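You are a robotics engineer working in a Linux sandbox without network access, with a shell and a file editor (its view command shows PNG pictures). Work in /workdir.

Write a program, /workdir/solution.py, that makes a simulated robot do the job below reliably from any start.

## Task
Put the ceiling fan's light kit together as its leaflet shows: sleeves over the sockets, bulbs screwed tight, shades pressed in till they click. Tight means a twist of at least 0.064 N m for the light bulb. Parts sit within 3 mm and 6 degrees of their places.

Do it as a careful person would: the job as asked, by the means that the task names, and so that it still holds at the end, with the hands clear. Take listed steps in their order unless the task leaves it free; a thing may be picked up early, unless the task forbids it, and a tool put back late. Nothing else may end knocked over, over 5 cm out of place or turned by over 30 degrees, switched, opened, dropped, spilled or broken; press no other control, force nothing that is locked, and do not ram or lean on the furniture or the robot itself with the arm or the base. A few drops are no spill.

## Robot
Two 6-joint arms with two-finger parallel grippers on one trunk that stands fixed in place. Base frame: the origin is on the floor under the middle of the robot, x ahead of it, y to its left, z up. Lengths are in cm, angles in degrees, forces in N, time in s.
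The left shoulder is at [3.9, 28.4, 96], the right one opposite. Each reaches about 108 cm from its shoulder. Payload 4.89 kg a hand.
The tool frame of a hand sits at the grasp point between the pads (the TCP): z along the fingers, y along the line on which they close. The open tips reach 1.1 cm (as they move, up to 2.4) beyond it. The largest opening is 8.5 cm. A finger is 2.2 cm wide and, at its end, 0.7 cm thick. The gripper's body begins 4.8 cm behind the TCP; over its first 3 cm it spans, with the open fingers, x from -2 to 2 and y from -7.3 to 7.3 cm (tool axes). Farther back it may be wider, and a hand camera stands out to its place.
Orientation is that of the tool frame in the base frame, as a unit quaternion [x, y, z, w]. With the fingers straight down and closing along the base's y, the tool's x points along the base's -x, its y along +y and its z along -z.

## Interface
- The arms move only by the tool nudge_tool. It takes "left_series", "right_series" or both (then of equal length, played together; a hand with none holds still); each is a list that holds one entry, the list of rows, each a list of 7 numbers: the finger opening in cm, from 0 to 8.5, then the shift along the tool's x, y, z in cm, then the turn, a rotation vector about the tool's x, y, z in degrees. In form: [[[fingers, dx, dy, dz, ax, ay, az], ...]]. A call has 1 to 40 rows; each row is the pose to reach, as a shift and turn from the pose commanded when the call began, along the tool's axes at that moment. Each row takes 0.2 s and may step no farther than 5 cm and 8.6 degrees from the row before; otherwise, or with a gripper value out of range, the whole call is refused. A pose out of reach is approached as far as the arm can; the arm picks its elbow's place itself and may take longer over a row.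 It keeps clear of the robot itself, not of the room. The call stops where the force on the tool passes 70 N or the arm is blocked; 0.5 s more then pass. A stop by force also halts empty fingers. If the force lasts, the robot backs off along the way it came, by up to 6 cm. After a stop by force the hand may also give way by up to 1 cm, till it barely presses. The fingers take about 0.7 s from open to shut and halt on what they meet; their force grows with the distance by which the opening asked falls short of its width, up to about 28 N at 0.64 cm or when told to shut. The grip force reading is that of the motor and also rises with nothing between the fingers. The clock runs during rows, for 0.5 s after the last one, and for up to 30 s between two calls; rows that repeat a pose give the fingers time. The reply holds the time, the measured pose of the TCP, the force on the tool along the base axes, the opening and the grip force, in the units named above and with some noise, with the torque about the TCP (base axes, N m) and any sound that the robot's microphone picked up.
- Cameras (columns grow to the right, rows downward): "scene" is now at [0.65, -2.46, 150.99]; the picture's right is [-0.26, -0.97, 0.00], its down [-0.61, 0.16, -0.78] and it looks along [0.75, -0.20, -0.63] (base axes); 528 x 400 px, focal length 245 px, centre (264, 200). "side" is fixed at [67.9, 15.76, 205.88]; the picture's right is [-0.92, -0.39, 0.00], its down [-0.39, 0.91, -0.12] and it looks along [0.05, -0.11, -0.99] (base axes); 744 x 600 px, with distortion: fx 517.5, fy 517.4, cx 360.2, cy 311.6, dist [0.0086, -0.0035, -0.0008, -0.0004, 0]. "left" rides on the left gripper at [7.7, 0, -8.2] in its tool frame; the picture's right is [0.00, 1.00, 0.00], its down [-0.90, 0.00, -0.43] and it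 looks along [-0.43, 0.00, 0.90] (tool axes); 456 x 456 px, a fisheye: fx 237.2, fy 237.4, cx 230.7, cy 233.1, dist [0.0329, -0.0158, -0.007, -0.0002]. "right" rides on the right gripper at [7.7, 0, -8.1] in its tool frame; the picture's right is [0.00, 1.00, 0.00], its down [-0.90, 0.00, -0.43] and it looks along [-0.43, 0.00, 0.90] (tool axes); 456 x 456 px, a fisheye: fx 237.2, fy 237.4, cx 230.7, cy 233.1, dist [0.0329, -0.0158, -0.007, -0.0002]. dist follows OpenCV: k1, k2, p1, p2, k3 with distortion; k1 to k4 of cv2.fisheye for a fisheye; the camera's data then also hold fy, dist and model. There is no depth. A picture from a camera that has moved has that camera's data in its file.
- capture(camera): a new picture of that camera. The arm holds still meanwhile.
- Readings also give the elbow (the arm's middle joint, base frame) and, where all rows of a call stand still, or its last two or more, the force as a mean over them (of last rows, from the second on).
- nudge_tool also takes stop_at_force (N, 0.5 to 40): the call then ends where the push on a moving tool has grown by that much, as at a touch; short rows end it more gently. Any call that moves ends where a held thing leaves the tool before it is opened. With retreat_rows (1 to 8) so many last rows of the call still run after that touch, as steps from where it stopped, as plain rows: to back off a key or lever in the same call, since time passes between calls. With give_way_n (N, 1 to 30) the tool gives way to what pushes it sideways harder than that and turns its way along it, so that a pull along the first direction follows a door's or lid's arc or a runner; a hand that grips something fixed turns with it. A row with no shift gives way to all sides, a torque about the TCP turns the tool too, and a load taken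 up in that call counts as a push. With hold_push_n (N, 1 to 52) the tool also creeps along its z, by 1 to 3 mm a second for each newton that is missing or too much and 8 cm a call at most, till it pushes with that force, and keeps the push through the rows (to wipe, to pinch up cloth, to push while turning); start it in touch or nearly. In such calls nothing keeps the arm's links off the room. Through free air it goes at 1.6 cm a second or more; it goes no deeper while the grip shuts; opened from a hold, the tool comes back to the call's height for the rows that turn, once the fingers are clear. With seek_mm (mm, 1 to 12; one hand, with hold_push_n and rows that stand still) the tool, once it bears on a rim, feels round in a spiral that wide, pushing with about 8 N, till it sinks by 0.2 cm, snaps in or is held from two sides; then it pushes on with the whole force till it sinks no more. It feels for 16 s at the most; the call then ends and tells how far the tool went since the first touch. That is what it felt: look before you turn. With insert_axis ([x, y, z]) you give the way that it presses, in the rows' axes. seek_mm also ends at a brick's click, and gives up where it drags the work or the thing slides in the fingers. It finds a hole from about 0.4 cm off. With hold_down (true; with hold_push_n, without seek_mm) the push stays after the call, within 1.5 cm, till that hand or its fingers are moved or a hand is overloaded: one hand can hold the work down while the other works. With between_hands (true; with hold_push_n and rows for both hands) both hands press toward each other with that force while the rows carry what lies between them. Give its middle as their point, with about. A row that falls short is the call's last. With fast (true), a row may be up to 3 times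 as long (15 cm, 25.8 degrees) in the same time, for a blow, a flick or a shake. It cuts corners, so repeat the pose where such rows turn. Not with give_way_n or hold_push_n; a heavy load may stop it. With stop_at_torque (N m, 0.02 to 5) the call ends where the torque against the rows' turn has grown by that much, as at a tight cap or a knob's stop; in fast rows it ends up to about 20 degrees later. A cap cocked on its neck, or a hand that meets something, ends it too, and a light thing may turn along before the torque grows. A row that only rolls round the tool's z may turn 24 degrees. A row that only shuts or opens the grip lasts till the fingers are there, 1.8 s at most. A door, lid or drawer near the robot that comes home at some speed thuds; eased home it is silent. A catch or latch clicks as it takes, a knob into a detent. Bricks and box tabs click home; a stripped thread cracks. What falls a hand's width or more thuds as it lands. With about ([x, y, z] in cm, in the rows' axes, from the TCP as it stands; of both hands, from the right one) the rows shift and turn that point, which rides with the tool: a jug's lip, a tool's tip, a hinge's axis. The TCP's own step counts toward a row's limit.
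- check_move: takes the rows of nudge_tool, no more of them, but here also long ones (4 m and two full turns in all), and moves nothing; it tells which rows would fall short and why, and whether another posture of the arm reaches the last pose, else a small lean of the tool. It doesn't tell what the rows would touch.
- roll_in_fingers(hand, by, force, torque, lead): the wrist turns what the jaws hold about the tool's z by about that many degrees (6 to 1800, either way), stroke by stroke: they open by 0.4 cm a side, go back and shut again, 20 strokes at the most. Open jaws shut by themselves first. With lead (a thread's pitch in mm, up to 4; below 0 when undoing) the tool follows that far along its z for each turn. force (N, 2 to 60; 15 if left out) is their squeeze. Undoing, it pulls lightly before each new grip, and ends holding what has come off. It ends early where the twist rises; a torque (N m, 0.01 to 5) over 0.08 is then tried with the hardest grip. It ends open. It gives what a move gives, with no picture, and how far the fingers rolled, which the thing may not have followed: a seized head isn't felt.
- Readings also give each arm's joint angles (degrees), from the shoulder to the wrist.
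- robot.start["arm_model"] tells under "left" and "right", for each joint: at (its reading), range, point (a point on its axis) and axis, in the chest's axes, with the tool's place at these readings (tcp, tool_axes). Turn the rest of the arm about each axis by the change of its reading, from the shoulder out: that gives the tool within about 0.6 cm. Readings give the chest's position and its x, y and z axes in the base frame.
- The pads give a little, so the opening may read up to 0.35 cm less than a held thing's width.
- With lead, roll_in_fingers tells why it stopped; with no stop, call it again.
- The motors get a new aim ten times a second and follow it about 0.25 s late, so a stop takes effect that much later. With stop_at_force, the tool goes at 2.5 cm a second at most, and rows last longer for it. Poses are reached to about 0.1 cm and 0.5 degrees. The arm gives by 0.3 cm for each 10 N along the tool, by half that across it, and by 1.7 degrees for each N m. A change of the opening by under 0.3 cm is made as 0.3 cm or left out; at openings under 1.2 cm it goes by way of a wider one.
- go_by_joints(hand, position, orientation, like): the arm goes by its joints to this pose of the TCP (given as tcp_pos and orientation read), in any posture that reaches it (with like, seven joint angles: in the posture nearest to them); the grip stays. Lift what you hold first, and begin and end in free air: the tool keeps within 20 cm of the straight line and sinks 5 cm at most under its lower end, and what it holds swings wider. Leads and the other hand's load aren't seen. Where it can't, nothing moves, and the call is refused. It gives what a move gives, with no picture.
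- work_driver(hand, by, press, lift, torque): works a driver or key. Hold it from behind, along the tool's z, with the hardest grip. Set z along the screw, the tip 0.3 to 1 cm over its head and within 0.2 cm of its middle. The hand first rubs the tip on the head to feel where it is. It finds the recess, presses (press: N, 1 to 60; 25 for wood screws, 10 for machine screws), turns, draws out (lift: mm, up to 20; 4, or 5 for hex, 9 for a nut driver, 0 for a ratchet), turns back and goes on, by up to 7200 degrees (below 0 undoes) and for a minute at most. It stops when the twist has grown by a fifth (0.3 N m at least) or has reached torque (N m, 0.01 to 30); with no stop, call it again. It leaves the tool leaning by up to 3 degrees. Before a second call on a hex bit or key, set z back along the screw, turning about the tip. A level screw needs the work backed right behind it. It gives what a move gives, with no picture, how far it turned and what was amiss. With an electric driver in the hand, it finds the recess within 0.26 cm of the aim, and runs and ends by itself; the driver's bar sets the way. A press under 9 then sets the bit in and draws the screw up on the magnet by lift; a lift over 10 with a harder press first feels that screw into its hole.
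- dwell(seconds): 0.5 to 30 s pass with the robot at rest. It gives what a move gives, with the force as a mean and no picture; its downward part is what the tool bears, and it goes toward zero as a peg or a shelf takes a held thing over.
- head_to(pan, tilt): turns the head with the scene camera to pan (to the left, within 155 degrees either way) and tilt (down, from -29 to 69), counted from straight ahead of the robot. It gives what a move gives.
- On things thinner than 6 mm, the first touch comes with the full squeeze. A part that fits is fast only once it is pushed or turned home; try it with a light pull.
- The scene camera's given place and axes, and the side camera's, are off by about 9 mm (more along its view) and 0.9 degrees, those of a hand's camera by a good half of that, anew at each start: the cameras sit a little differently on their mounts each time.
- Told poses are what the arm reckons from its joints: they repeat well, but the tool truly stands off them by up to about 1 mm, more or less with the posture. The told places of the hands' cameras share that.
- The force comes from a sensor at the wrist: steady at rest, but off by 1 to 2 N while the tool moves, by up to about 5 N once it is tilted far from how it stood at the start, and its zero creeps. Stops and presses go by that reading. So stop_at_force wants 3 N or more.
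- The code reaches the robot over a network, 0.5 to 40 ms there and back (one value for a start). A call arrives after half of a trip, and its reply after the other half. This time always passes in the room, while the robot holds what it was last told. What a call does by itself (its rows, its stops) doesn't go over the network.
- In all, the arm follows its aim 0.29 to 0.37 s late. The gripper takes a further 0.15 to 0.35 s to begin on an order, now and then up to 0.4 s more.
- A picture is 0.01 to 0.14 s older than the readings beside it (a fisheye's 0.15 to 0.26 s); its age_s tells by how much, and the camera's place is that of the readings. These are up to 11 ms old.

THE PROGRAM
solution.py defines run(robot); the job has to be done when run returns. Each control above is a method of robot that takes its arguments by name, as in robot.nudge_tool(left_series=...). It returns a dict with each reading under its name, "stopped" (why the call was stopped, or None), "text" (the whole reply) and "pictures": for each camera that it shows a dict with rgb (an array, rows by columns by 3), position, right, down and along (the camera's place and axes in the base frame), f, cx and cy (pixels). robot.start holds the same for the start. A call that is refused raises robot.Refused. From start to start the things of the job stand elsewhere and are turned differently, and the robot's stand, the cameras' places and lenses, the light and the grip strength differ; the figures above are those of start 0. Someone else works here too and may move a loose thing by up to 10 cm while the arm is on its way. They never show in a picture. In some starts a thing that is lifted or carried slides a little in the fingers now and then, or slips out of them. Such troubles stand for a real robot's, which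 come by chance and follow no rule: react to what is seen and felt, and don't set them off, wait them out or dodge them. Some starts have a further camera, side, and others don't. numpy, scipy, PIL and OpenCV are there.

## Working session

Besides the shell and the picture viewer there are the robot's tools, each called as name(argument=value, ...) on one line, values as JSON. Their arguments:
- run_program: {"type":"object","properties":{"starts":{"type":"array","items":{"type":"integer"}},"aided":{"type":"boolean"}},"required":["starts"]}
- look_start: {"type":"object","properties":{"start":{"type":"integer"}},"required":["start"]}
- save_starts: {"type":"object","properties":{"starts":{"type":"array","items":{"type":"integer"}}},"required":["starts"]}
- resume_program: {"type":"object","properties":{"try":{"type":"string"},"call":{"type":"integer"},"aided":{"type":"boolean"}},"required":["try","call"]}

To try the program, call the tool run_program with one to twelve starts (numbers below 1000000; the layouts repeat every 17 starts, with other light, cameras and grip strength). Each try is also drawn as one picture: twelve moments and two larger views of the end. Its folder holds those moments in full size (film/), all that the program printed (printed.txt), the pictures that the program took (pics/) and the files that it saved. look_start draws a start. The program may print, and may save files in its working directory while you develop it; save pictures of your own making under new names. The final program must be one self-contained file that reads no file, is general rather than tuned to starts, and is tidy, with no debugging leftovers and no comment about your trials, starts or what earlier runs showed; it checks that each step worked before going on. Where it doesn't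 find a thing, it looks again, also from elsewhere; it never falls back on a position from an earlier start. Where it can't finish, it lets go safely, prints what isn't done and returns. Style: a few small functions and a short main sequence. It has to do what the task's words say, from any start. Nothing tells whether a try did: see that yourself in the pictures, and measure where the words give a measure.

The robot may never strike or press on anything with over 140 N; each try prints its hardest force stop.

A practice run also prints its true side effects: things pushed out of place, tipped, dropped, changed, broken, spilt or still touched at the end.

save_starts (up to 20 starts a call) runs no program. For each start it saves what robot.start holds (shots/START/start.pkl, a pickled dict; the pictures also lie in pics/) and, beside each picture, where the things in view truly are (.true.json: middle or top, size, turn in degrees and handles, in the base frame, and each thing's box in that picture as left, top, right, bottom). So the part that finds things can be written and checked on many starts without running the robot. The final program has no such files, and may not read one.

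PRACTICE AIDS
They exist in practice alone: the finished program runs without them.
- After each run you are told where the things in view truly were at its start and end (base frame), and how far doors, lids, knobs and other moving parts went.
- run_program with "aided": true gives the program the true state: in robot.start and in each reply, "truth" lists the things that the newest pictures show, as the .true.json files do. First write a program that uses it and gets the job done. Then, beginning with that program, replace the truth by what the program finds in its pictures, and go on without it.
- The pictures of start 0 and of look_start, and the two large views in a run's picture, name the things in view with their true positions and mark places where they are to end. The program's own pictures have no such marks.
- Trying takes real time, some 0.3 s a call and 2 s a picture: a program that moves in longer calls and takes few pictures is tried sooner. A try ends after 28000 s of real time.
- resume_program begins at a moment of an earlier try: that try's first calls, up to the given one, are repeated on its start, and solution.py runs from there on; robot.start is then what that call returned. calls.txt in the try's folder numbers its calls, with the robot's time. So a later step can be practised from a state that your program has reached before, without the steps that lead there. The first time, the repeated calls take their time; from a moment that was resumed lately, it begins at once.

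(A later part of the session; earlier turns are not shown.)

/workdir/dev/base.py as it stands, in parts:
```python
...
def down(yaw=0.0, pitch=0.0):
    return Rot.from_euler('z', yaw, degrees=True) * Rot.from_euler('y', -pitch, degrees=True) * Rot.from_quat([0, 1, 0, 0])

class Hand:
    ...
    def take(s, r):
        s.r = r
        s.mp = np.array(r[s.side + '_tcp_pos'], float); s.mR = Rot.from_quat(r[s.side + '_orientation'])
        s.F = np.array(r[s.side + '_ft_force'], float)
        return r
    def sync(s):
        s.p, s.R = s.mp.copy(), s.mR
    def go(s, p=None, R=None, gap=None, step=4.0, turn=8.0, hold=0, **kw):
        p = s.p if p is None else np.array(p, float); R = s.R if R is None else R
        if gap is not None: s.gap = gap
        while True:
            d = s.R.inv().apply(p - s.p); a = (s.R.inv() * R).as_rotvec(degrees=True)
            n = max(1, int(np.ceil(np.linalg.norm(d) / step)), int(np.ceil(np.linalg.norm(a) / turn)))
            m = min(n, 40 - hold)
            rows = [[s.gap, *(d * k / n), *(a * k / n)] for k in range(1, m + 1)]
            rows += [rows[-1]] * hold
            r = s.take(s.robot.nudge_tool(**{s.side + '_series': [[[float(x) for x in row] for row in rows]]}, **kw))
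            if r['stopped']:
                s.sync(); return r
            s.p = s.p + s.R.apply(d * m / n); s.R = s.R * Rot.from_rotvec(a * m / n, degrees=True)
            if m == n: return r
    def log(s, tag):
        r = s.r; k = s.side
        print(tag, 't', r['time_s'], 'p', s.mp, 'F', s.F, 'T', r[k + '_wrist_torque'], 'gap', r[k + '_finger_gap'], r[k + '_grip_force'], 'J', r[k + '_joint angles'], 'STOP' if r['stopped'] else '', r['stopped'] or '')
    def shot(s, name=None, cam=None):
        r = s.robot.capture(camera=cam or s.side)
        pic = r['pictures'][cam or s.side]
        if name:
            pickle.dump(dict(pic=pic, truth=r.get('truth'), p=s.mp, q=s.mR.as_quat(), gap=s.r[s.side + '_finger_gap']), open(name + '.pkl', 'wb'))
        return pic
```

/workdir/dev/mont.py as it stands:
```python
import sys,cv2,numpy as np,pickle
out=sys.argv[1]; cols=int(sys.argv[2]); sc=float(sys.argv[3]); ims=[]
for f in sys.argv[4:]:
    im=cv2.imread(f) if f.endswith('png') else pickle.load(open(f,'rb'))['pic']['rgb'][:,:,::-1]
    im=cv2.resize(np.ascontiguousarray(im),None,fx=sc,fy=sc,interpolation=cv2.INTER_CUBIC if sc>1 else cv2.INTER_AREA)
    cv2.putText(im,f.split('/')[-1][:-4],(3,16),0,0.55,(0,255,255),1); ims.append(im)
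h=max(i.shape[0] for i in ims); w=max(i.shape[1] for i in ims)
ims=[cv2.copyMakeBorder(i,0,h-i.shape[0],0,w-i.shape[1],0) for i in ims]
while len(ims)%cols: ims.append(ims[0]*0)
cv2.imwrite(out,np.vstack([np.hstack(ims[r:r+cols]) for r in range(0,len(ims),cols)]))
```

View /workdir/pics/a.png

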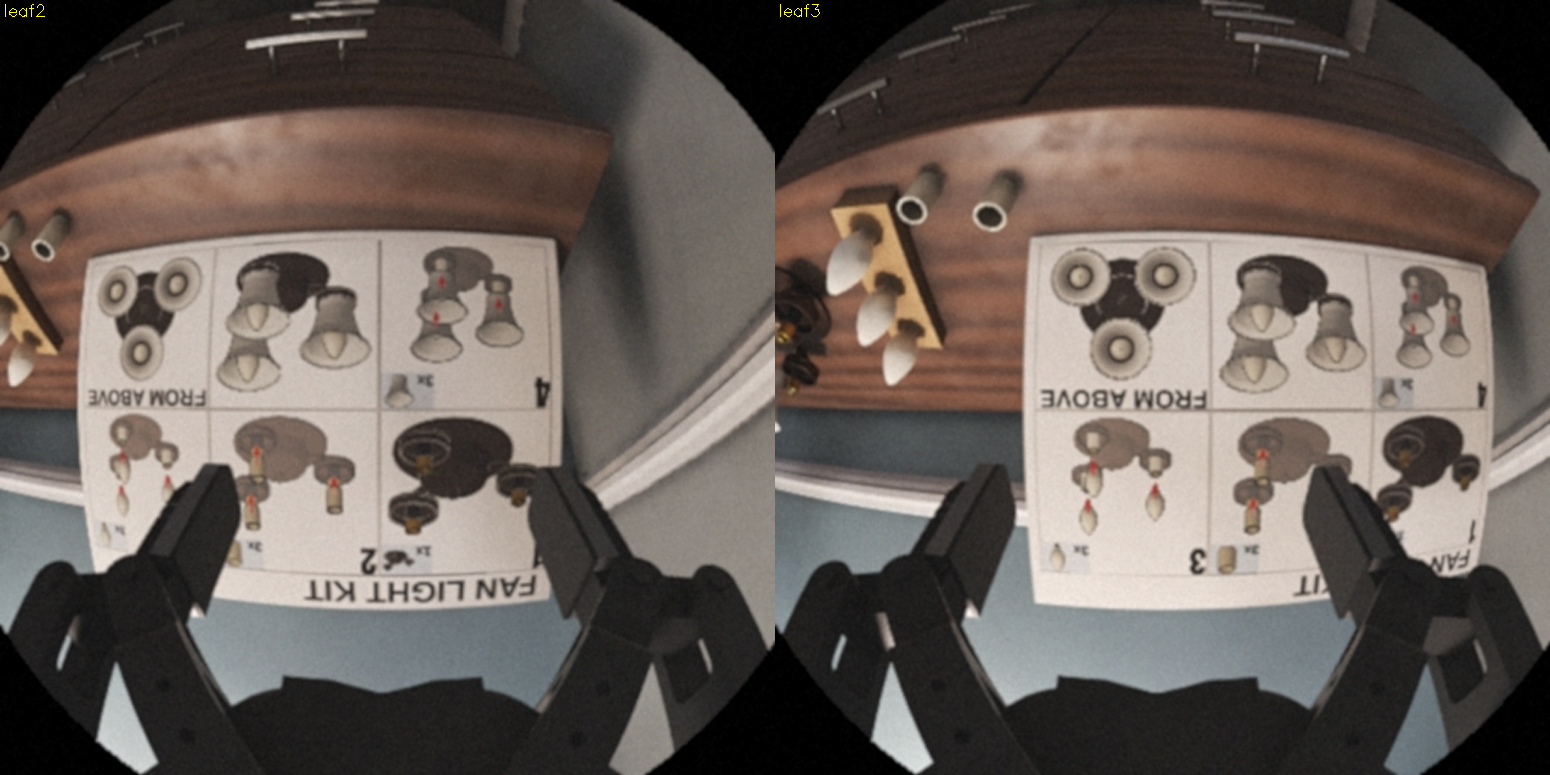

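View /workdir/pics/b.png

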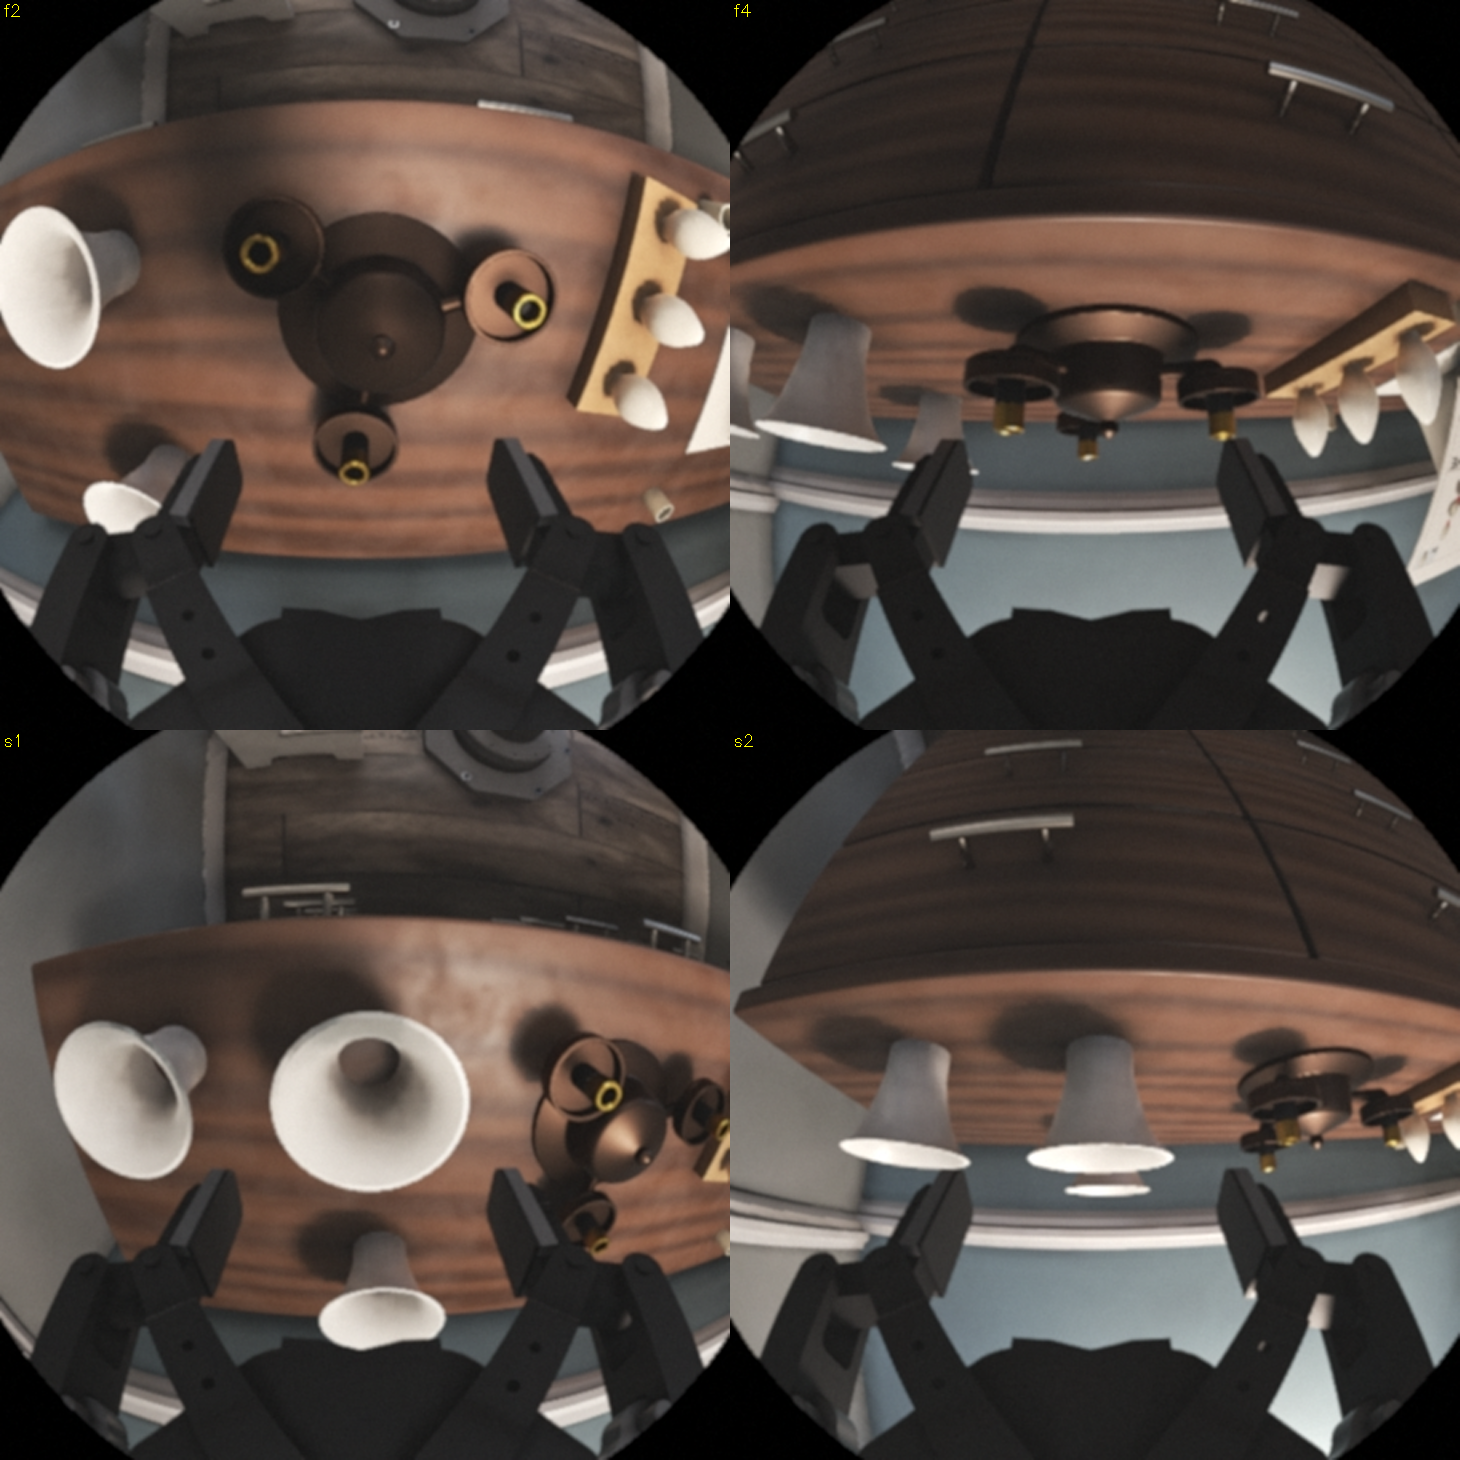

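View /workdir/pics/c.png

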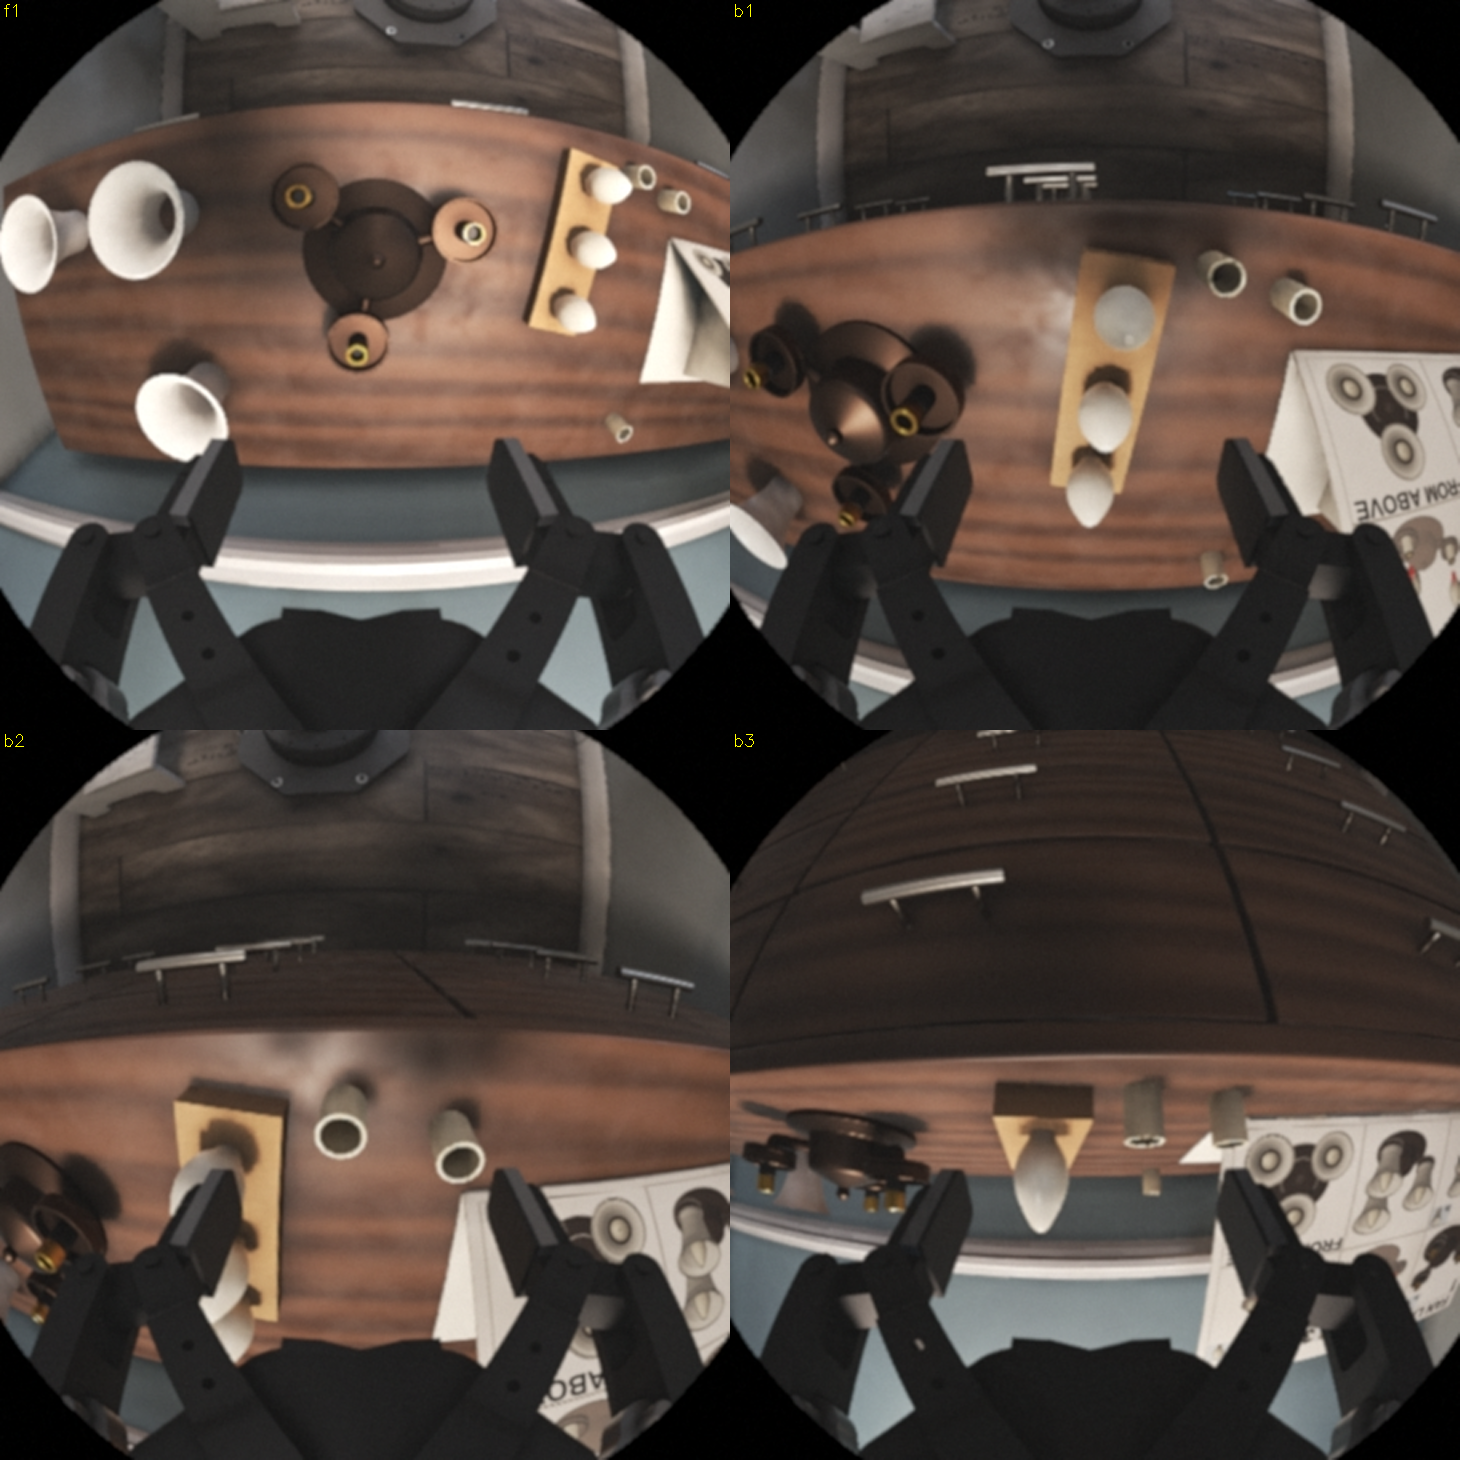

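```bash
cd /workdir; cat > dev/geo.py <<'E'
import numpy as np, cv2, pickle
from scipy.spatial.transform import Rotation as Rot
def project(pic, P):
    c = (np.asarray(P, float) - pic['position']) @ np.array([pic['right'], pic['down'], pic['along']]).T
    r = np.hypot(c[..., 0], c[..., 1]) + 1e-9; th = np.arctan2(r, c[..., 2]); k = pic['dist']
    d = th * (1 + k[0]*th**2 + k[1]*th**4 + k[2]*th**6 + k[3]*th**8) / r
    return np.stack([pic['cx'] + pic['f'] * d * c[..., 0], pic['cy'] + pic['fy'] * d * c[..., 1]], -1)
def circle(c, r, z, n=90):
    a = np.linspace(0, 2*np.pi, n)
    return np.stack([c[0] + r*np.cos(a), c[1] + r*np.sin(a), np.full(n, z)], -1)
def flat(pic, c, z, half, res):
    g = np.arange(-half, half + 1e-6, res)
    X, Y = np.meshgrid(c[0] + g, c[1] + g, indexing='ij')
    uv = project(pic, np.stack([X, Y, np.full_like(X, z)], -1)).astype(np.float32)
    return cv2.remap(pic['rgb'], uv[..., 0], uv[..., 1], cv2.INTER_CUBIC)
E
cat > dev/o1.py <<'E'
import sys; sys.path.insert(0,'dev')
from geo import *
D='runs/002_start0/'
u=np.radians(-12); hub=np.array([81.9,-18])-2*np.array([np.cos(u),np.sin(u)])
S=[hub+8*np.array([np.cos(u+k*2*np.pi/3),np.sin(u+k*2*np.pi/3)]) for k in range(3)]
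print(hub,S)
out=[]
for n,box in (('f2',(120,100,360,320)),('f4',(120,130,360,350))):
    pic=pickle.load(open(D+n+'.pkl','rb'))['pic']; k=4
    im=cv2.resize(pic['rgb'][:,:,::-1],None,fx=k,fy=k,interpolation=cv2.INTER_CUBIC)
    im=(255*(im/255.)**0.6).astype(np.uint8)
    for s in S:
        for r,z in ((0.9,93.4),(3.2,90.8)):
            for q in project(pic,circle(s,r,z,24)): cv2.circle(im,tuple(int(v) for v in (q+.5)*k),1,(0,255,0),-1)
    out.append(im[box[1]*k:box[3]*k,box[0]*k:box[2]*k])
cv2.imwrite('pics/a.png',np.hstack(out))
E
python3 dev/o1.py
```

```text
[ 79.9437048  -17.58417662] [array([ 87.7688856 , -19.24747014]), array([77.47156884, -9.97572449]), array([ 74.59065995, -23.52933522])]
```

View /workdir/pics/a.png

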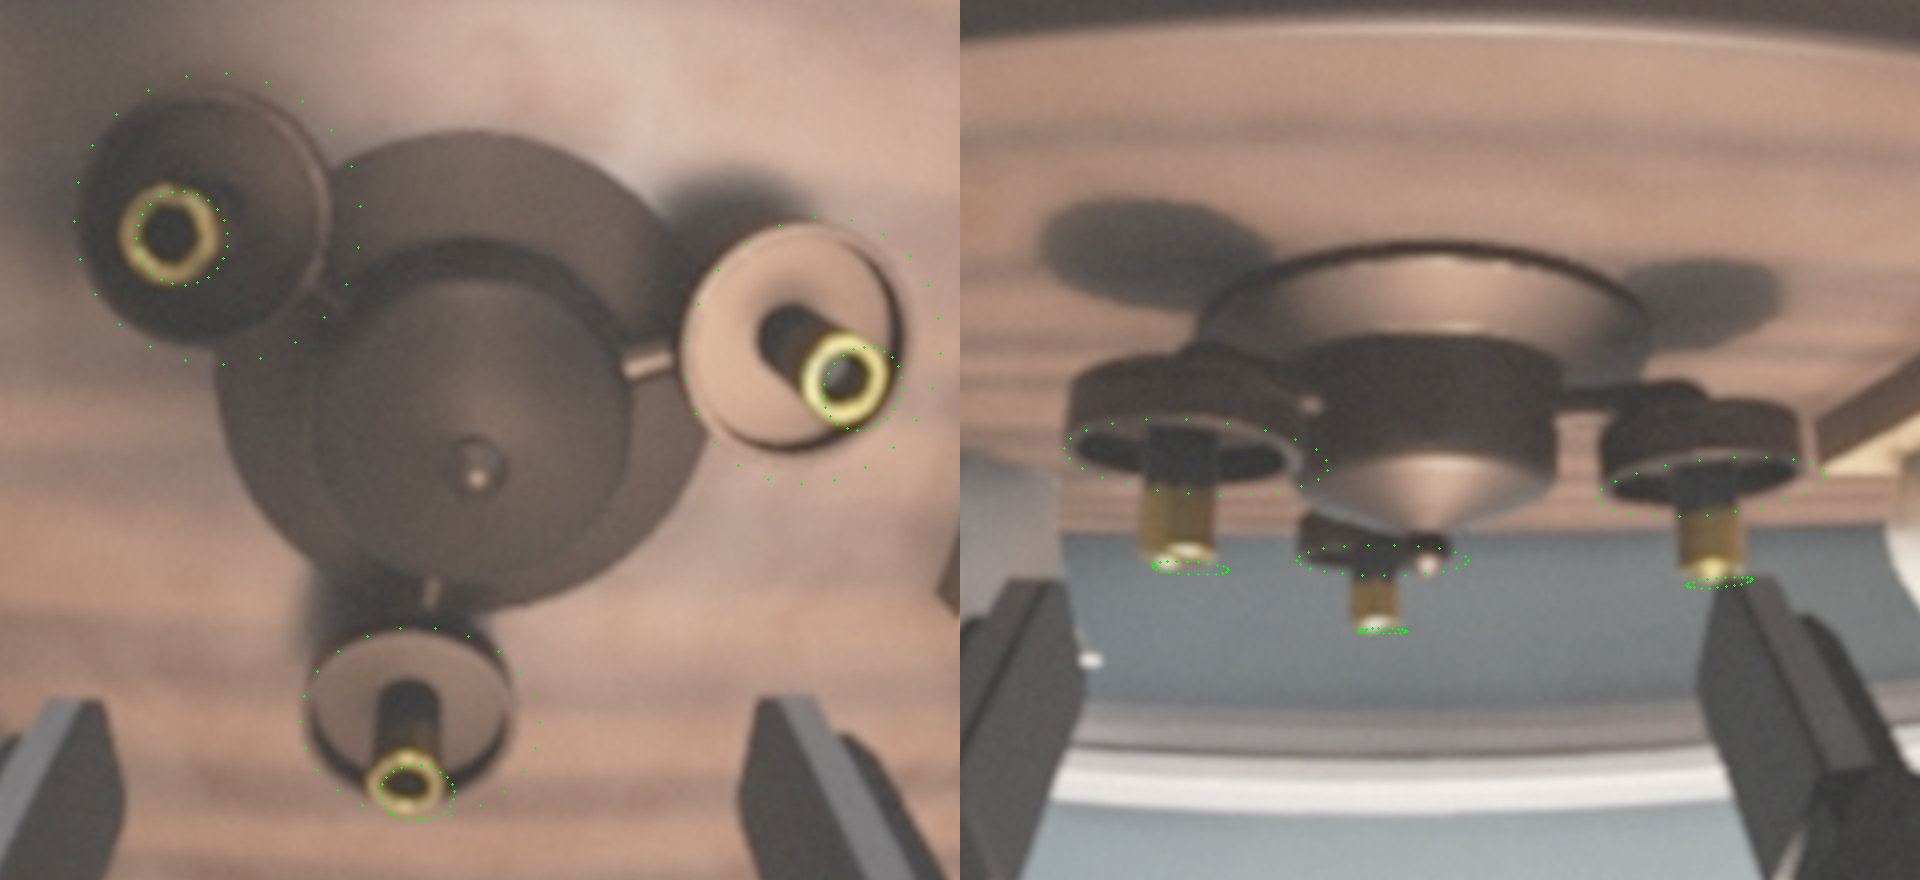

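View /workdir/runs/002_start0/film.png

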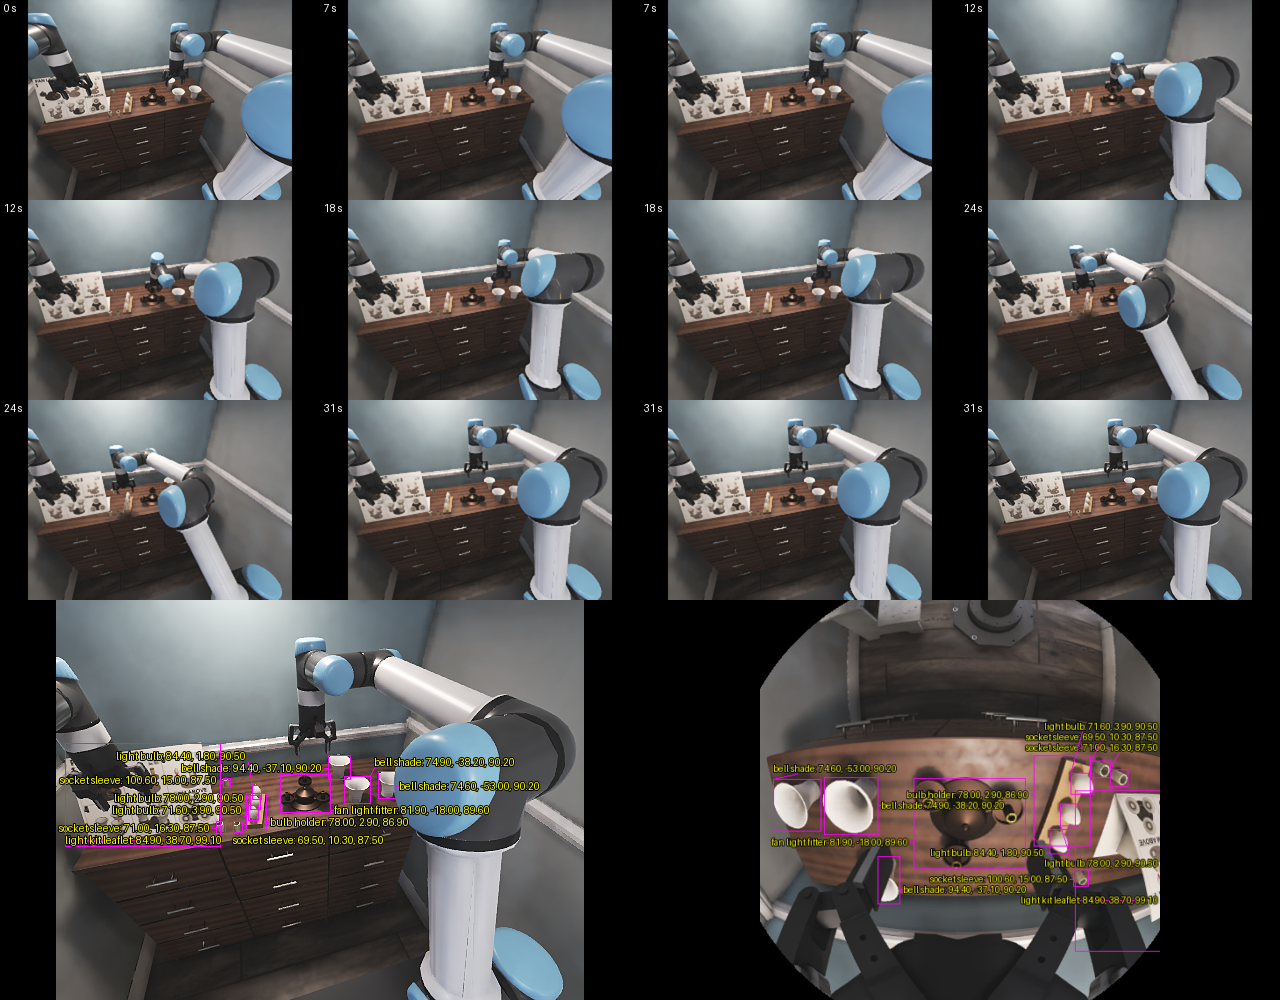

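```bash
cd /workdir; python3 - <<'E'
s=open('dev/base.py').read()
s=s.replace("""            s.p = s.p + s.R.apply(d * m / n); s.R = s.R * Rot.from_rotvec(a * m / n, degrees=True)
""","""            s.p = s.p + s.R.apply(d * m / n); s.R = s.R * Rot.from_rotvec(a * m / n, degrees=True)
            if np.linalg.norm(s.p - s.mp) > 0.5 and not kw:
                print('SHORT', s.p, s.mp, r['text'][:300]); s.sync(); return r
""")
s=s.replace("pic = r['pictures'][cam or s.side]","pic = r['pictures'][cam or s.side]; s.take(r)")
open('dev/base.py','w').write(s)
E
cat > dev/t2.py <<'E'
def run(robot):
    L, R = Hand(robot, 'left'), Hand(robot, 'right')
    L.go([45, 35, 120])
    R.go([70, -18, 110])
    i = 0
    for p, yaw, pitch in [([80,-18,108],0,0),([80,-18,101],0,0),([80,-18,101],45,0),([80,-18,101],90,0),([78,-18,101],135,0),([80,-18,101],90,0),([80,-18,101],0,0),([80,-18,101],-45,0),([80,-18,101],-90,0),([76,-18,101],-135,0),([80,-18,101],-45,0),([77.5,-10,97],0,0),([74.6,-23.5,97],0,0),([87.8,-19.2,98],0,20),([80,-18,101],0,30),([70,-18,98],0,40),([70,-18,105],0,0)]:
        R.go(p, down(yaw, pitch), hold=2); R.log(str(i)); R.shot('f%02d' % i); i += 1
    for p, yaw, pitch in [([75,-38,103],0,0),([75,-38,103],70,0),([75,-38,103],-70,0),([66,-38,100],0,30),([62,-38,93],0,55),([70,-38,105],0,0),([72,5,104],0,0),([72,5,104],60,0),([72,5,104],-60,0),([72,8,98],0,0),([63,4,92],0,55),([63,4,105],0,0)]:
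        R.go(p, down(yaw, pitch), hold=2); R.log(str(i)); R.shot('f%02d' % i); i += 1
    R.go([70, -18, 112], down(0, 0))
    for g in (8.5, 4.0, 2.4, 0):
        R.go(gap=g, hold=4); R.log('gap'); R.shot('g%02d' % (g * 10))
    print(robot.check_move(right_series=[[[8.5, -30, 0, 10, 0, 0, 0]]]))
E
cat dev/base.py dev/t2.py > solution.py
```

```text
(no output)
```

run_program(starts=[0], aided=true)

```text
start 0: the program crashed; ended at 7 s after 4 calls; force stops 0; side effects: none; picture: runs/003_start0/film.png
truly, at the start (base frame, cm): fan light fitter middle [81.9, -18.0, 89.6], turned -102.0 degrees; socket sleeve middle [71.0, 16.3, 87.5], turned -15.0 degrees; socket sleeve middle [69.5, 10.3, 87.5], turned -11.0 degrees; socket sleeve middle [100.6, 15.0, 87.5], turned -28.0 degrees; light bulb middle [71.6, 3.9, 90.5], turned -9.0 degrees; bell shade middle [74.9, -38.2, 90.2], turned 5.0 degrees; light bulb middle [78.0, 2.9, 90.5], turned -9.0 degrees; bell shade middle [94.4, -37.1, 90.2], turned -7.0 degrees; light bulb middle [84.4, 1.8, 90.5], turned -9.0 degrees; bell shade middle [74.6, -53.0, 90.2], turned -26.0 degrees; light kit leaflet middle [84.9, 38.7, 99.1], turned -90.0 degrees
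truly, at the end (base frame, cm): fan light fitter middle [81.9, -18.0, 89.6], turned -102.0 degrees; socket sleeve middle [71.0, 16.3, 87.5], turned -15.0 degrees; socket sleeve middle [69.5, 10.3, 87.5], turned -11.0 degrees; socket sleeve middle [100.6, 15.0, 87.5], turned -28.0 degrees; light bulb middle [71.6, 3.9, 90.5], turned -9.0 degrees; bell shade middle [74.9, -38.2, 90.2], turned 5.0 degrees; light bulb middle [78.0, 2.9, 90.5], turned -9.0 degrees; bell shade middle [94.4, -37.1, 90.2], turned -7.0 degrees; light bulb middle [84.4, 1.8, 90.5], turned -9.0 degrees; bell shade middle [74.6, -53.0, 90.2], turned -26.0 degrees; bulb holder middle [78.0, 2.9, 86.9], turned -99.0 degrees; hall chest first centre drawer middle [79.9, -3.0, 72.1], slid to 0.0 (shut 0.0, open 30.0)
truly, parts that move: hall chest first centre drawer slides from 0 (shut) to 300 (open) mm: 0 at the start, 0 to 0 on the way, 0 at the end
0 t 6.7 p [ 79.97 -17.92 108.03] F [-0.9  0.  -0.2] T [0.0, -0.13, 0.0] gap 8.52 0.0 J [8.1, 40.6, 0.0, 43.6, 84.1, 90.0, 8.2]  
Traceback (most recent call last):
  File "solution.py", line 49, in run
    R.go(p, down(yaw, pitch), hold=2); R.log(str(i)); R.shot('f%02d' % i); i += 1
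                                                      ~~~~~~^^^^^^^^^^^^^
  File "solution.py", line 39, in shot
    pic = r['pictures'][cam or s.side]; s.take(r)
                                        ~~~~~~^^^
  File "solution.py", line 13, in take
    s.mp = np.array(r[s.side + '_tcp_pos'], float); s.mR = Rot.from_quat(r[s.side + '_orientation'])
                    ~^^^^^^^^^^^^^^^^^^^^^
KeyError: 'right_tcp_pos'
```

```bash
cd /workdir; sed -i "s/pic = r\['pictures'\]\[cam or s.side\]; s.take(r)/pic = r['pictures'][cam or s.side]/" dev/base.py; cat dev/base.py dev/t2.py > solution.py
```

```text
(no output)
```

run_program(starts=[0], aided=true)

```text
start 0: the program ran to its end; ended at 88 s after 70 calls; force stops 0; side effects: none; picture: runs/004_start0/film.png
truly, at the start (base frame, cm): fan light fitter middle [81.9, -18.0, 89.6], turned -102.0 degrees; socket sleeve middle [71.0, 16.3, 87.5], turned -15.0 degrees; socket sleeve middle [69.5, 10.3, 87.5], turned -11.0 degrees; socket sleeve middle [100.6, 15.0, 87.5], turned -28.0 degrees; light bulb middle [71.6, 3.9, 90.5], turned -9.0 degrees; bell shade middle [74.9, -38.2, 90.2], turned 5.0 degrees; light bulb middle [78.0, 2.9, 90.5], turned -9.0 degrees; bell shade middle [94.4, -37.1, 90.2], turned -7.0 degrees; light bulb middle [84.4, 1.8, 90.5], turned -9.0 degrees; bell shade middle [74.6, -53.0, 90.2], turned -26.0 degrees; light kit leaflet middle [84.9, 38.7, 99.1], turned -90.0 degrees
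truly, at the end (base frame, cm): fan light fitter middle [81.9, -18.0, 89.6], turned -102.0 degrees; socket sleeve middle [71.0, 16.3, 87.5], turned -15.0 degrees; socket sleeve middle [69.5, 10.3, 87.5], turned -11.0 degrees; socket sleeve middle [100.6, 15.0, 87.5], turned -28.0 degrees; light bulb middle [71.6, 3.9, 90.5], turned -9.0 degrees; bell shade middle [74.9, -38.2, 90.2], turned 5.0 degrees; light bulb middle [78.0, 2.9, 90.5], turned -9.0 degrees; bell shade middle [94.4, -37.1, 90.2], turned -7.0 degrees; light bulb middle [84.4, 1.8, 90.5], turned -9.0 degrees; bell shade middle [74.6, -53.0, 90.2], turned -26.0 degrees; bulb holder middle [78.0, 2.9, 86.9], turned -99.0 degrees; hall chest first centre drawer middle [79.9, -3.0, 72.1], slid to 0.0 (shut 0.0, open 30.0)
truly, parts that move: hall chest first centre drawer slides from 0 (shut) to 300 (open) mm: 0 at the start, 0 to 0 on the way, 0 at the end; hall chest first right drawer slides from 0 (shut) to 300 (open) mm: 0 at the start, 0 to 0 on the way, 0 at the end; hall chest second centre drawer slides from 0 (shut) to 300 (open) mm: 0 at the start, 0 to 0 on the way, 0 at the end; hall chest second right drawer slides from 0 (shut) to 300 (open) mm: 0 at the start, 0 to 0 on the way, 0 at the end; hall chest first left drawer slides from 0 (shut) to 300 (open) mm: 0 at the start, 0 to 0 on the way, 0 at the end
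.8, 0.0, 62.8, 87.7, 90.1, 9.3]  
gap t 83.1 p [ 69.99 -17.97 112.  ] F [ 0.   0.4 -0.4] T [-0.07, 0.01, 0.0] gap 4.04 0.1 J [9.3, 24.8, 0.0, 62.8, 87.7, 90.1, 9.3]  
gap t 85.2 p [ 69.99 -17.97 112.  ] F [-0.3  0.4  0. ] T [-0.06, -0.03, -0.01] gap 2.37 0.0 J [9.3, 24.8, 0.0, 62.8, 87.7, 90.1, 9.3]  
gap t 87.5 p [ 69.99 -17.97 112.  ] F [ 0.1  0.5 -0.2] T [-0.07, 0.02, 0.0] gap 0.0 22.5 J [9.3, 24.8, 0.0, 62.8, 87.7, 90.1, 9.3]  
{'stopped': None, 'text': 'right hand would fall short: row 1 (row 1: joint 3 at its end (1 is at the shoulder); short by 12.6 cm and 0.0 degrees; no clear posture reaches the last pose from here)', 'right hand would fall short': 'row 1 (row 1: joint 3 at its end (1 is at the shoulder); short by 12.6 cm and 0.0 degrees; no clear posture reaches the last pose from here)', 'truth': [{'name': 'fan light fitter', 'centre': [81.9, -18.0, 89.6], 'size': [20.2, 18.4, 7.6], 'yaw': -102.0, 'tilt': 0, 'foot_top_z': [85.8, 93.4]}, {'name': 'socket sleeve', 'centre': [71.0, 16.3, 87.5], 'size': [2.4, 2.4, 3.5], 'yaw': -15.0, 'tilt': 0, 'foot_top_z': [85.8, 89.3]}, {'name': 'socket sleeve', 'centre': [69.5, 10.3, 87.5], 'size': [2.4, 2.4, 3.5], 'yaw': -11.0, 'tilt': 0, 'foot_top_z': [85.8, 89.3]}, {'name': 'socket sleeve', 'centre': [100.6, 15.0, 87.5], 'size': [2.4, 2.4, 3.5], 'yaw': -28.0, 'tilt': 0, 'foot_top_z': [85.8, 89.3]}, {'name': 'light bulb', 'centre': [71.6, 3.9, 90.5], 'size': [3.5, 3.5, 7.9], 'yaw': -9.0, 'tilt': 0, 'foot_top_z': [86.6, 94.5]}, {'name': 'bell shade', 'centre': [74.9, -38.2, 90.2], 'size': [10.2, 10.2, 8.8], 'yaw': 5.0, 'tilt': 0, 'foot_top_z': [85.8, 94.6]}, {'name': 'light bulb', 'centre': [78.0, 2.9, 90.5], 'size': [3.5, 3.5, 7.9], 'yaw': -9.0, 'tilt': 0, 'foot_top_z': [86.6, 94.5]}, {'name': 'bell shade', 'centre': [94.4,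 -37.1, 90.2], 'size': [10.2, 10.2, 8.8], 'yaw': -7.0, 'tilt': 0, 'foot_top_z': [85.8, 94.6]}, {'name': 'light bulb', 'centre': [84.4, 1.8, 90.5], 'size': [3.5, 3.5, 7.9], 'yaw': -9.0, 'tilt': 0, 'foot_top_z': [86.6, 94.5]}, {'name': 'bell shade', 'centre': [74.6, -53.0, 90.2], 'size': [10.2, 10.2, 8.8], 'yaw': -26.0, 'tilt': 0, 'foot_top_z': [85.8, 94.6]}, {'name': 'bulb holder', 'centre': [78.0, 2.9, 86.9], 'size': [6.0, 19.0, 2.2], 'yaw': -99.0, 'tilt': 0, 'foot_top_z': [85.8, 88.0]}, {'name': 'hall chest first centre drawer', 'centre': [79.9, -3.0, 72.1], 'handles': [[61.9, -3.0, 74.5]], 'moves': 'slides', 'axis': [-1.0, 0.0, 0.0], 'now': 0.0, 'shut_open': [0.0, 30.0]}], 'pictures': {}}
```

```bash
cd /workdir; D=runs/004_start0; cut -c1-170 $D/printed.txt | head -34; python3 dev/mont.py pics/a.png 5 0.8 $D/f0[0-9].pkl $D/f1[0-4].pkl;  python3 dev/mont.py pics/b.png 5 0.8 $D/f1[57-9].pkl $D/f2[0-134-7].pkl $D/g*.pkl
```

```text
0 t 5.0 p [ 79.96 -17.95 107.94] F [-0.8 -0.2  0.5] T [0.02, -0.1, 0.0] gap 8.52 0.0 J [8.1, 40.6, 0.0, 43.7, 84.2, 90.0, 8.2]  
1 t 6.5 p [ 79.99 -17.96 101.  ] F [0.2 0.2 0.5] T [-0.01, 0.04, 0.01] gap 8.52 0.1 J [8.1, 40.4, 0.0, 54.1, 94.5, 90.0, 8.2]  
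2 t 8.8 p [ 80.   -17.96 101.01] F [-0.6  0.5  0.4] T [-0.08, -0.08, 0.01] gap 8.52 0.0 J [8.1, 40.4, 0.0, 54.1, 94.5, 89.9, -36.8]  
3 t 11.2 p [ 80.   -17.96 101.03] F [-0.9  0.   0. ] T [0.02, -0.11, 0.01] gap 8.52 0.0 J [8.0, 40.5, 0.0, 54.0, 94.4, 89.9, -81.9]  
4 t 13.4 p [ 77.97 -17.95 101.  ] F [-0.1 -0.4  0. ] T [0.07, 0.01, -0.01] gap 8.52 0.1 J [8.3, 37.3, 0.0, 59.4, 96.7, 90.0, -126.6]  
5 t 15.8 p [ 80.02 -17.95 101.  ] F [-0.4  0.6  0.1] T [-0.1, -0.04, -0.01] gap 8.52 0.1 J [8.1, 40.5, 0.0, 54.1, 94.5, 90.0, -82.1]  
6 t 19.2 p [ 80.03 -17.96 101.02] F [-0.9  0.2 -0.6] T [-0.03, -0.12, -0.01] gap 8.52 0.1 J [8.1, 40.5, 0.0, 54.0, 94.4, 90.1, 8.0]  
7 t 21.6 p [ 80.03 -17.96 101.03] F [-0.6  0.4 -0.4] T [-0.06, -0.07, 0.0] gap 8.52 0.0 J [8.1, 40.6, 0.0, 53.8, 94.2, 90.1, 53.1]  
8 t 23.9 p [ 80.04 -17.97 101.02] F [-0.8  0.4  0.2] T [-0.05, -0.09, -0.01] gap 8.52 0.0 J [8.1, 40.6, 0.0, 53.8, 94.2, 90.0, 98.0]  
9 t 26.1 p [ 76.03 -17.97 101.01] F [-0.4 -0.2 -0.4] T [0.06, -0.04, 0.0] gap 8.52 0.1 J [8.5, 34.5, 0.0, 64.1, 98.5, 90.1, 143.4]  
10 t 29.6 p [ 80.   -17.92 101.02] F [-1.1  0.1 -0.6] T [-0.02, -0.15, 0.0] gap 8.52 0.0 J [8.1, 40.5, 0.0, 54.0, 94.5, 90.0, 53.0]  
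11 t 31.9 p [77.5  -9.95 97.01] F [-0.3  0.4  0.2] T [-0.06, -0.04, 0.01] gap 8.52 0.1 J [14.3, 42.3, 0.0, 56.8, 98.9, 90.1, 14.4]  
12 t 33.9 p [ 74.56 -23.44  97.05] F [-0.3  0.2 -0.4] T [-0.02, -0.03, 0.0] gap 8.52 0.1 J [4.2, 31.4, 0.0, 74.9, 106.3, 90.0, 4.3]  
13 t 35.8 p [ 87.75 -19.13  98.03] F [-0.9 -0.7 -1.2] T [0.1, -0.14, 0.04] gap 8.52 0.1 J [7.3, 42.1, 0.0, 62.9, 124.9, 92.5, 6.8]  
14 t 37.5 p [ 80.   -17.94 101.05] F [-0.6 -0.6 -1.5] T [0.13, -0.14, 0.06] gap 8.52 0.1 J [9.6, 29.0, 0.0, 85.2, 143.9, 94.8, 8.3]  
15 t 39.2 p [ 69.98 -17.95  98.06] F [-0.4 -0.8 -1.4] T [0.15, -0.12, 0.1] gap 8.52 0.1 J [12.0, 20.5, 0.0, 110.1, 169.9, 97.6, 9.2]  
16 t 41.5 p [ 69.97 -17.92 105.02] F [-0.4  0.2 -0.3] T [0.0, -0.02, -0.01] gap 8.52 0.0 J [9.3, 25.3, 0.0, 72.4, 97.7, 90.1, 9.3]  
17 t 43.8 p [ 75.   -38.   103.03] F [-0.5 -0.5  0.3] T [0.08, -0.04, 0.0] gap 8.52 0.1 J [-7.9, 26.8, 0.0, 73.1, 100.0, 90.0, -7.9]  
18 t 46.7 p [ 75.   -37.98 103.04] F [-0.6  0.6  0.1] T [-0.08, -0.07, 0.0] gap 8.52 0.0 J [-7.9, 26.8, 0.0, 73.0, 99.8, 89.8, -77.9]  
19 t 51.4 p [ 75.01 -37.99 103.04] F [-0.7  0.1 -0.4] T [-0.01, -0.1, -0.01] gap 8.52 0.1 J [-7.9, 26.8, 0.0, 73.0, 99.9, 90.0, 62.0]  
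20 t 54.5 p [ 65.99 -37.96 100.04] F [-0.1 -0.5 -1.1] T [0.11, -0.05, 0.06] gap 8.52 0.0 J [-11.4, 6.9, 0.0, 117.4, 153.6, 84.3, -10.0]  
21 t 56.4 p [ 61.97 -37.98  92.98] F [-0.7 -1.  -2.6] T [0.16, -0.29, 0.17] gap 8.52 0.0 J [-15.3, 20.7, 0.0, 140.1, 214.9, 77.5, -8.9]  
22 t 58.9 p [ 70.02 -37.96 105.  ] F [ 0.   0.4 -0.6] T [-0.06, 0.02, 0.0] gap 8.52 0.1 J [-8.4, 19.4, 0.0, 80.6, 100.1, 90.1, -8.4]  
23 t 62.2 p [ 71.97   5.05 104.  ] F [-0.5 -0.3  0.1] T [0.05, -0.08, 0.0] gap 8.52 0.1 J [26.0, 46.6, 0.0, 39.0, 85.5, 90.1, 26.0]  
24 t 64.9 p [ 71.97   5.06 103.99] F [-0.5  0.   0.2] T [0.01, -0.08, -0.01] gap 8.52 0.0 J [26.0, 46.5, 0.0, 39.2, 85.7, 90.0, -34.1]  
25 t 69.0 p [ 71.96   5.04 104.04] F [-0.8  0.   0.1] T [0.01, -0.11, 0.0] gap 8.52 0.0 J [25.9, 46.4, 0.0, 39.3, 85.8, 89.9, 85.8]  
26 t 71.7 p [72.01  8.1  97.98] F [-1.   0.4  0.3] T [-0.06, -0.14, 0.01] gap 8.52 0.0 J [27.9, 50.1, 0.0, 41.5, 91.6, 90.1, 27.9]  
27 t 74.2 p [62.99  4.03 92.03] F [-0.2 -1.2 -2.5] T [0.18, -0.24, 0.17] gap 8.52 0.1 J [37.9, 38.8, 0.0, 102.9, 190.3, 120.1, 24.0]  
28 t 76.8 p [ 62.99   4.03 105.02] F [-0.7  0.6  0.5] T [-0.08, -0.09, 0.0] gap 8.52 0.2 J [28.4, 32.7, 0.0, 61.1, 93.6, 90.1, 28.4]  
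gap t 80.5 p [ 69.99 -17.97 112.  ] F [-0.4  0.1 -0.3] T [-0.01, -0.04, 0.0] gap 8.52 0.0 J [9.3, 24.8, 0.0, 62.8, 87.7, 90.1, 9.3]  
gap t 83.1 p [ 69.99 -17.97 112.  ] F [ 0.   0.4 -0.4] T [-0.07, 0.01, 0.0] gap 4.04 0.1 J [9.3, 24.8, 0.0, 62.8, 87.7, 90.1, 9.3]  
gap t 85.2 p [ 69.99 -17.97 112.  ] F [-0.3  0.4  0. ] T [-0.06, -0.03, -0.01] gap 2.37 0.0 J [9.3, 24.8, 0.0, 62.8, 87.7, 90.1, 9.3]  
gap t 87.5 p [ 69.99 -17.97 112.  ] F [ 0.1  0.5 -0.2] T [-0.07, 0.02, 0.0] gap 0.0 22.5 J [9.3, 24.8, 0.0, 62.8, 87.7, 90.1, 9.3]  
{'stopped': None, 'text': 'right hand would fall short: row 1 (row 1: joint 3 at its end (1 is at the shoulder); short by 12.6 cm and 0.0 degrees; no clear posture reache
```

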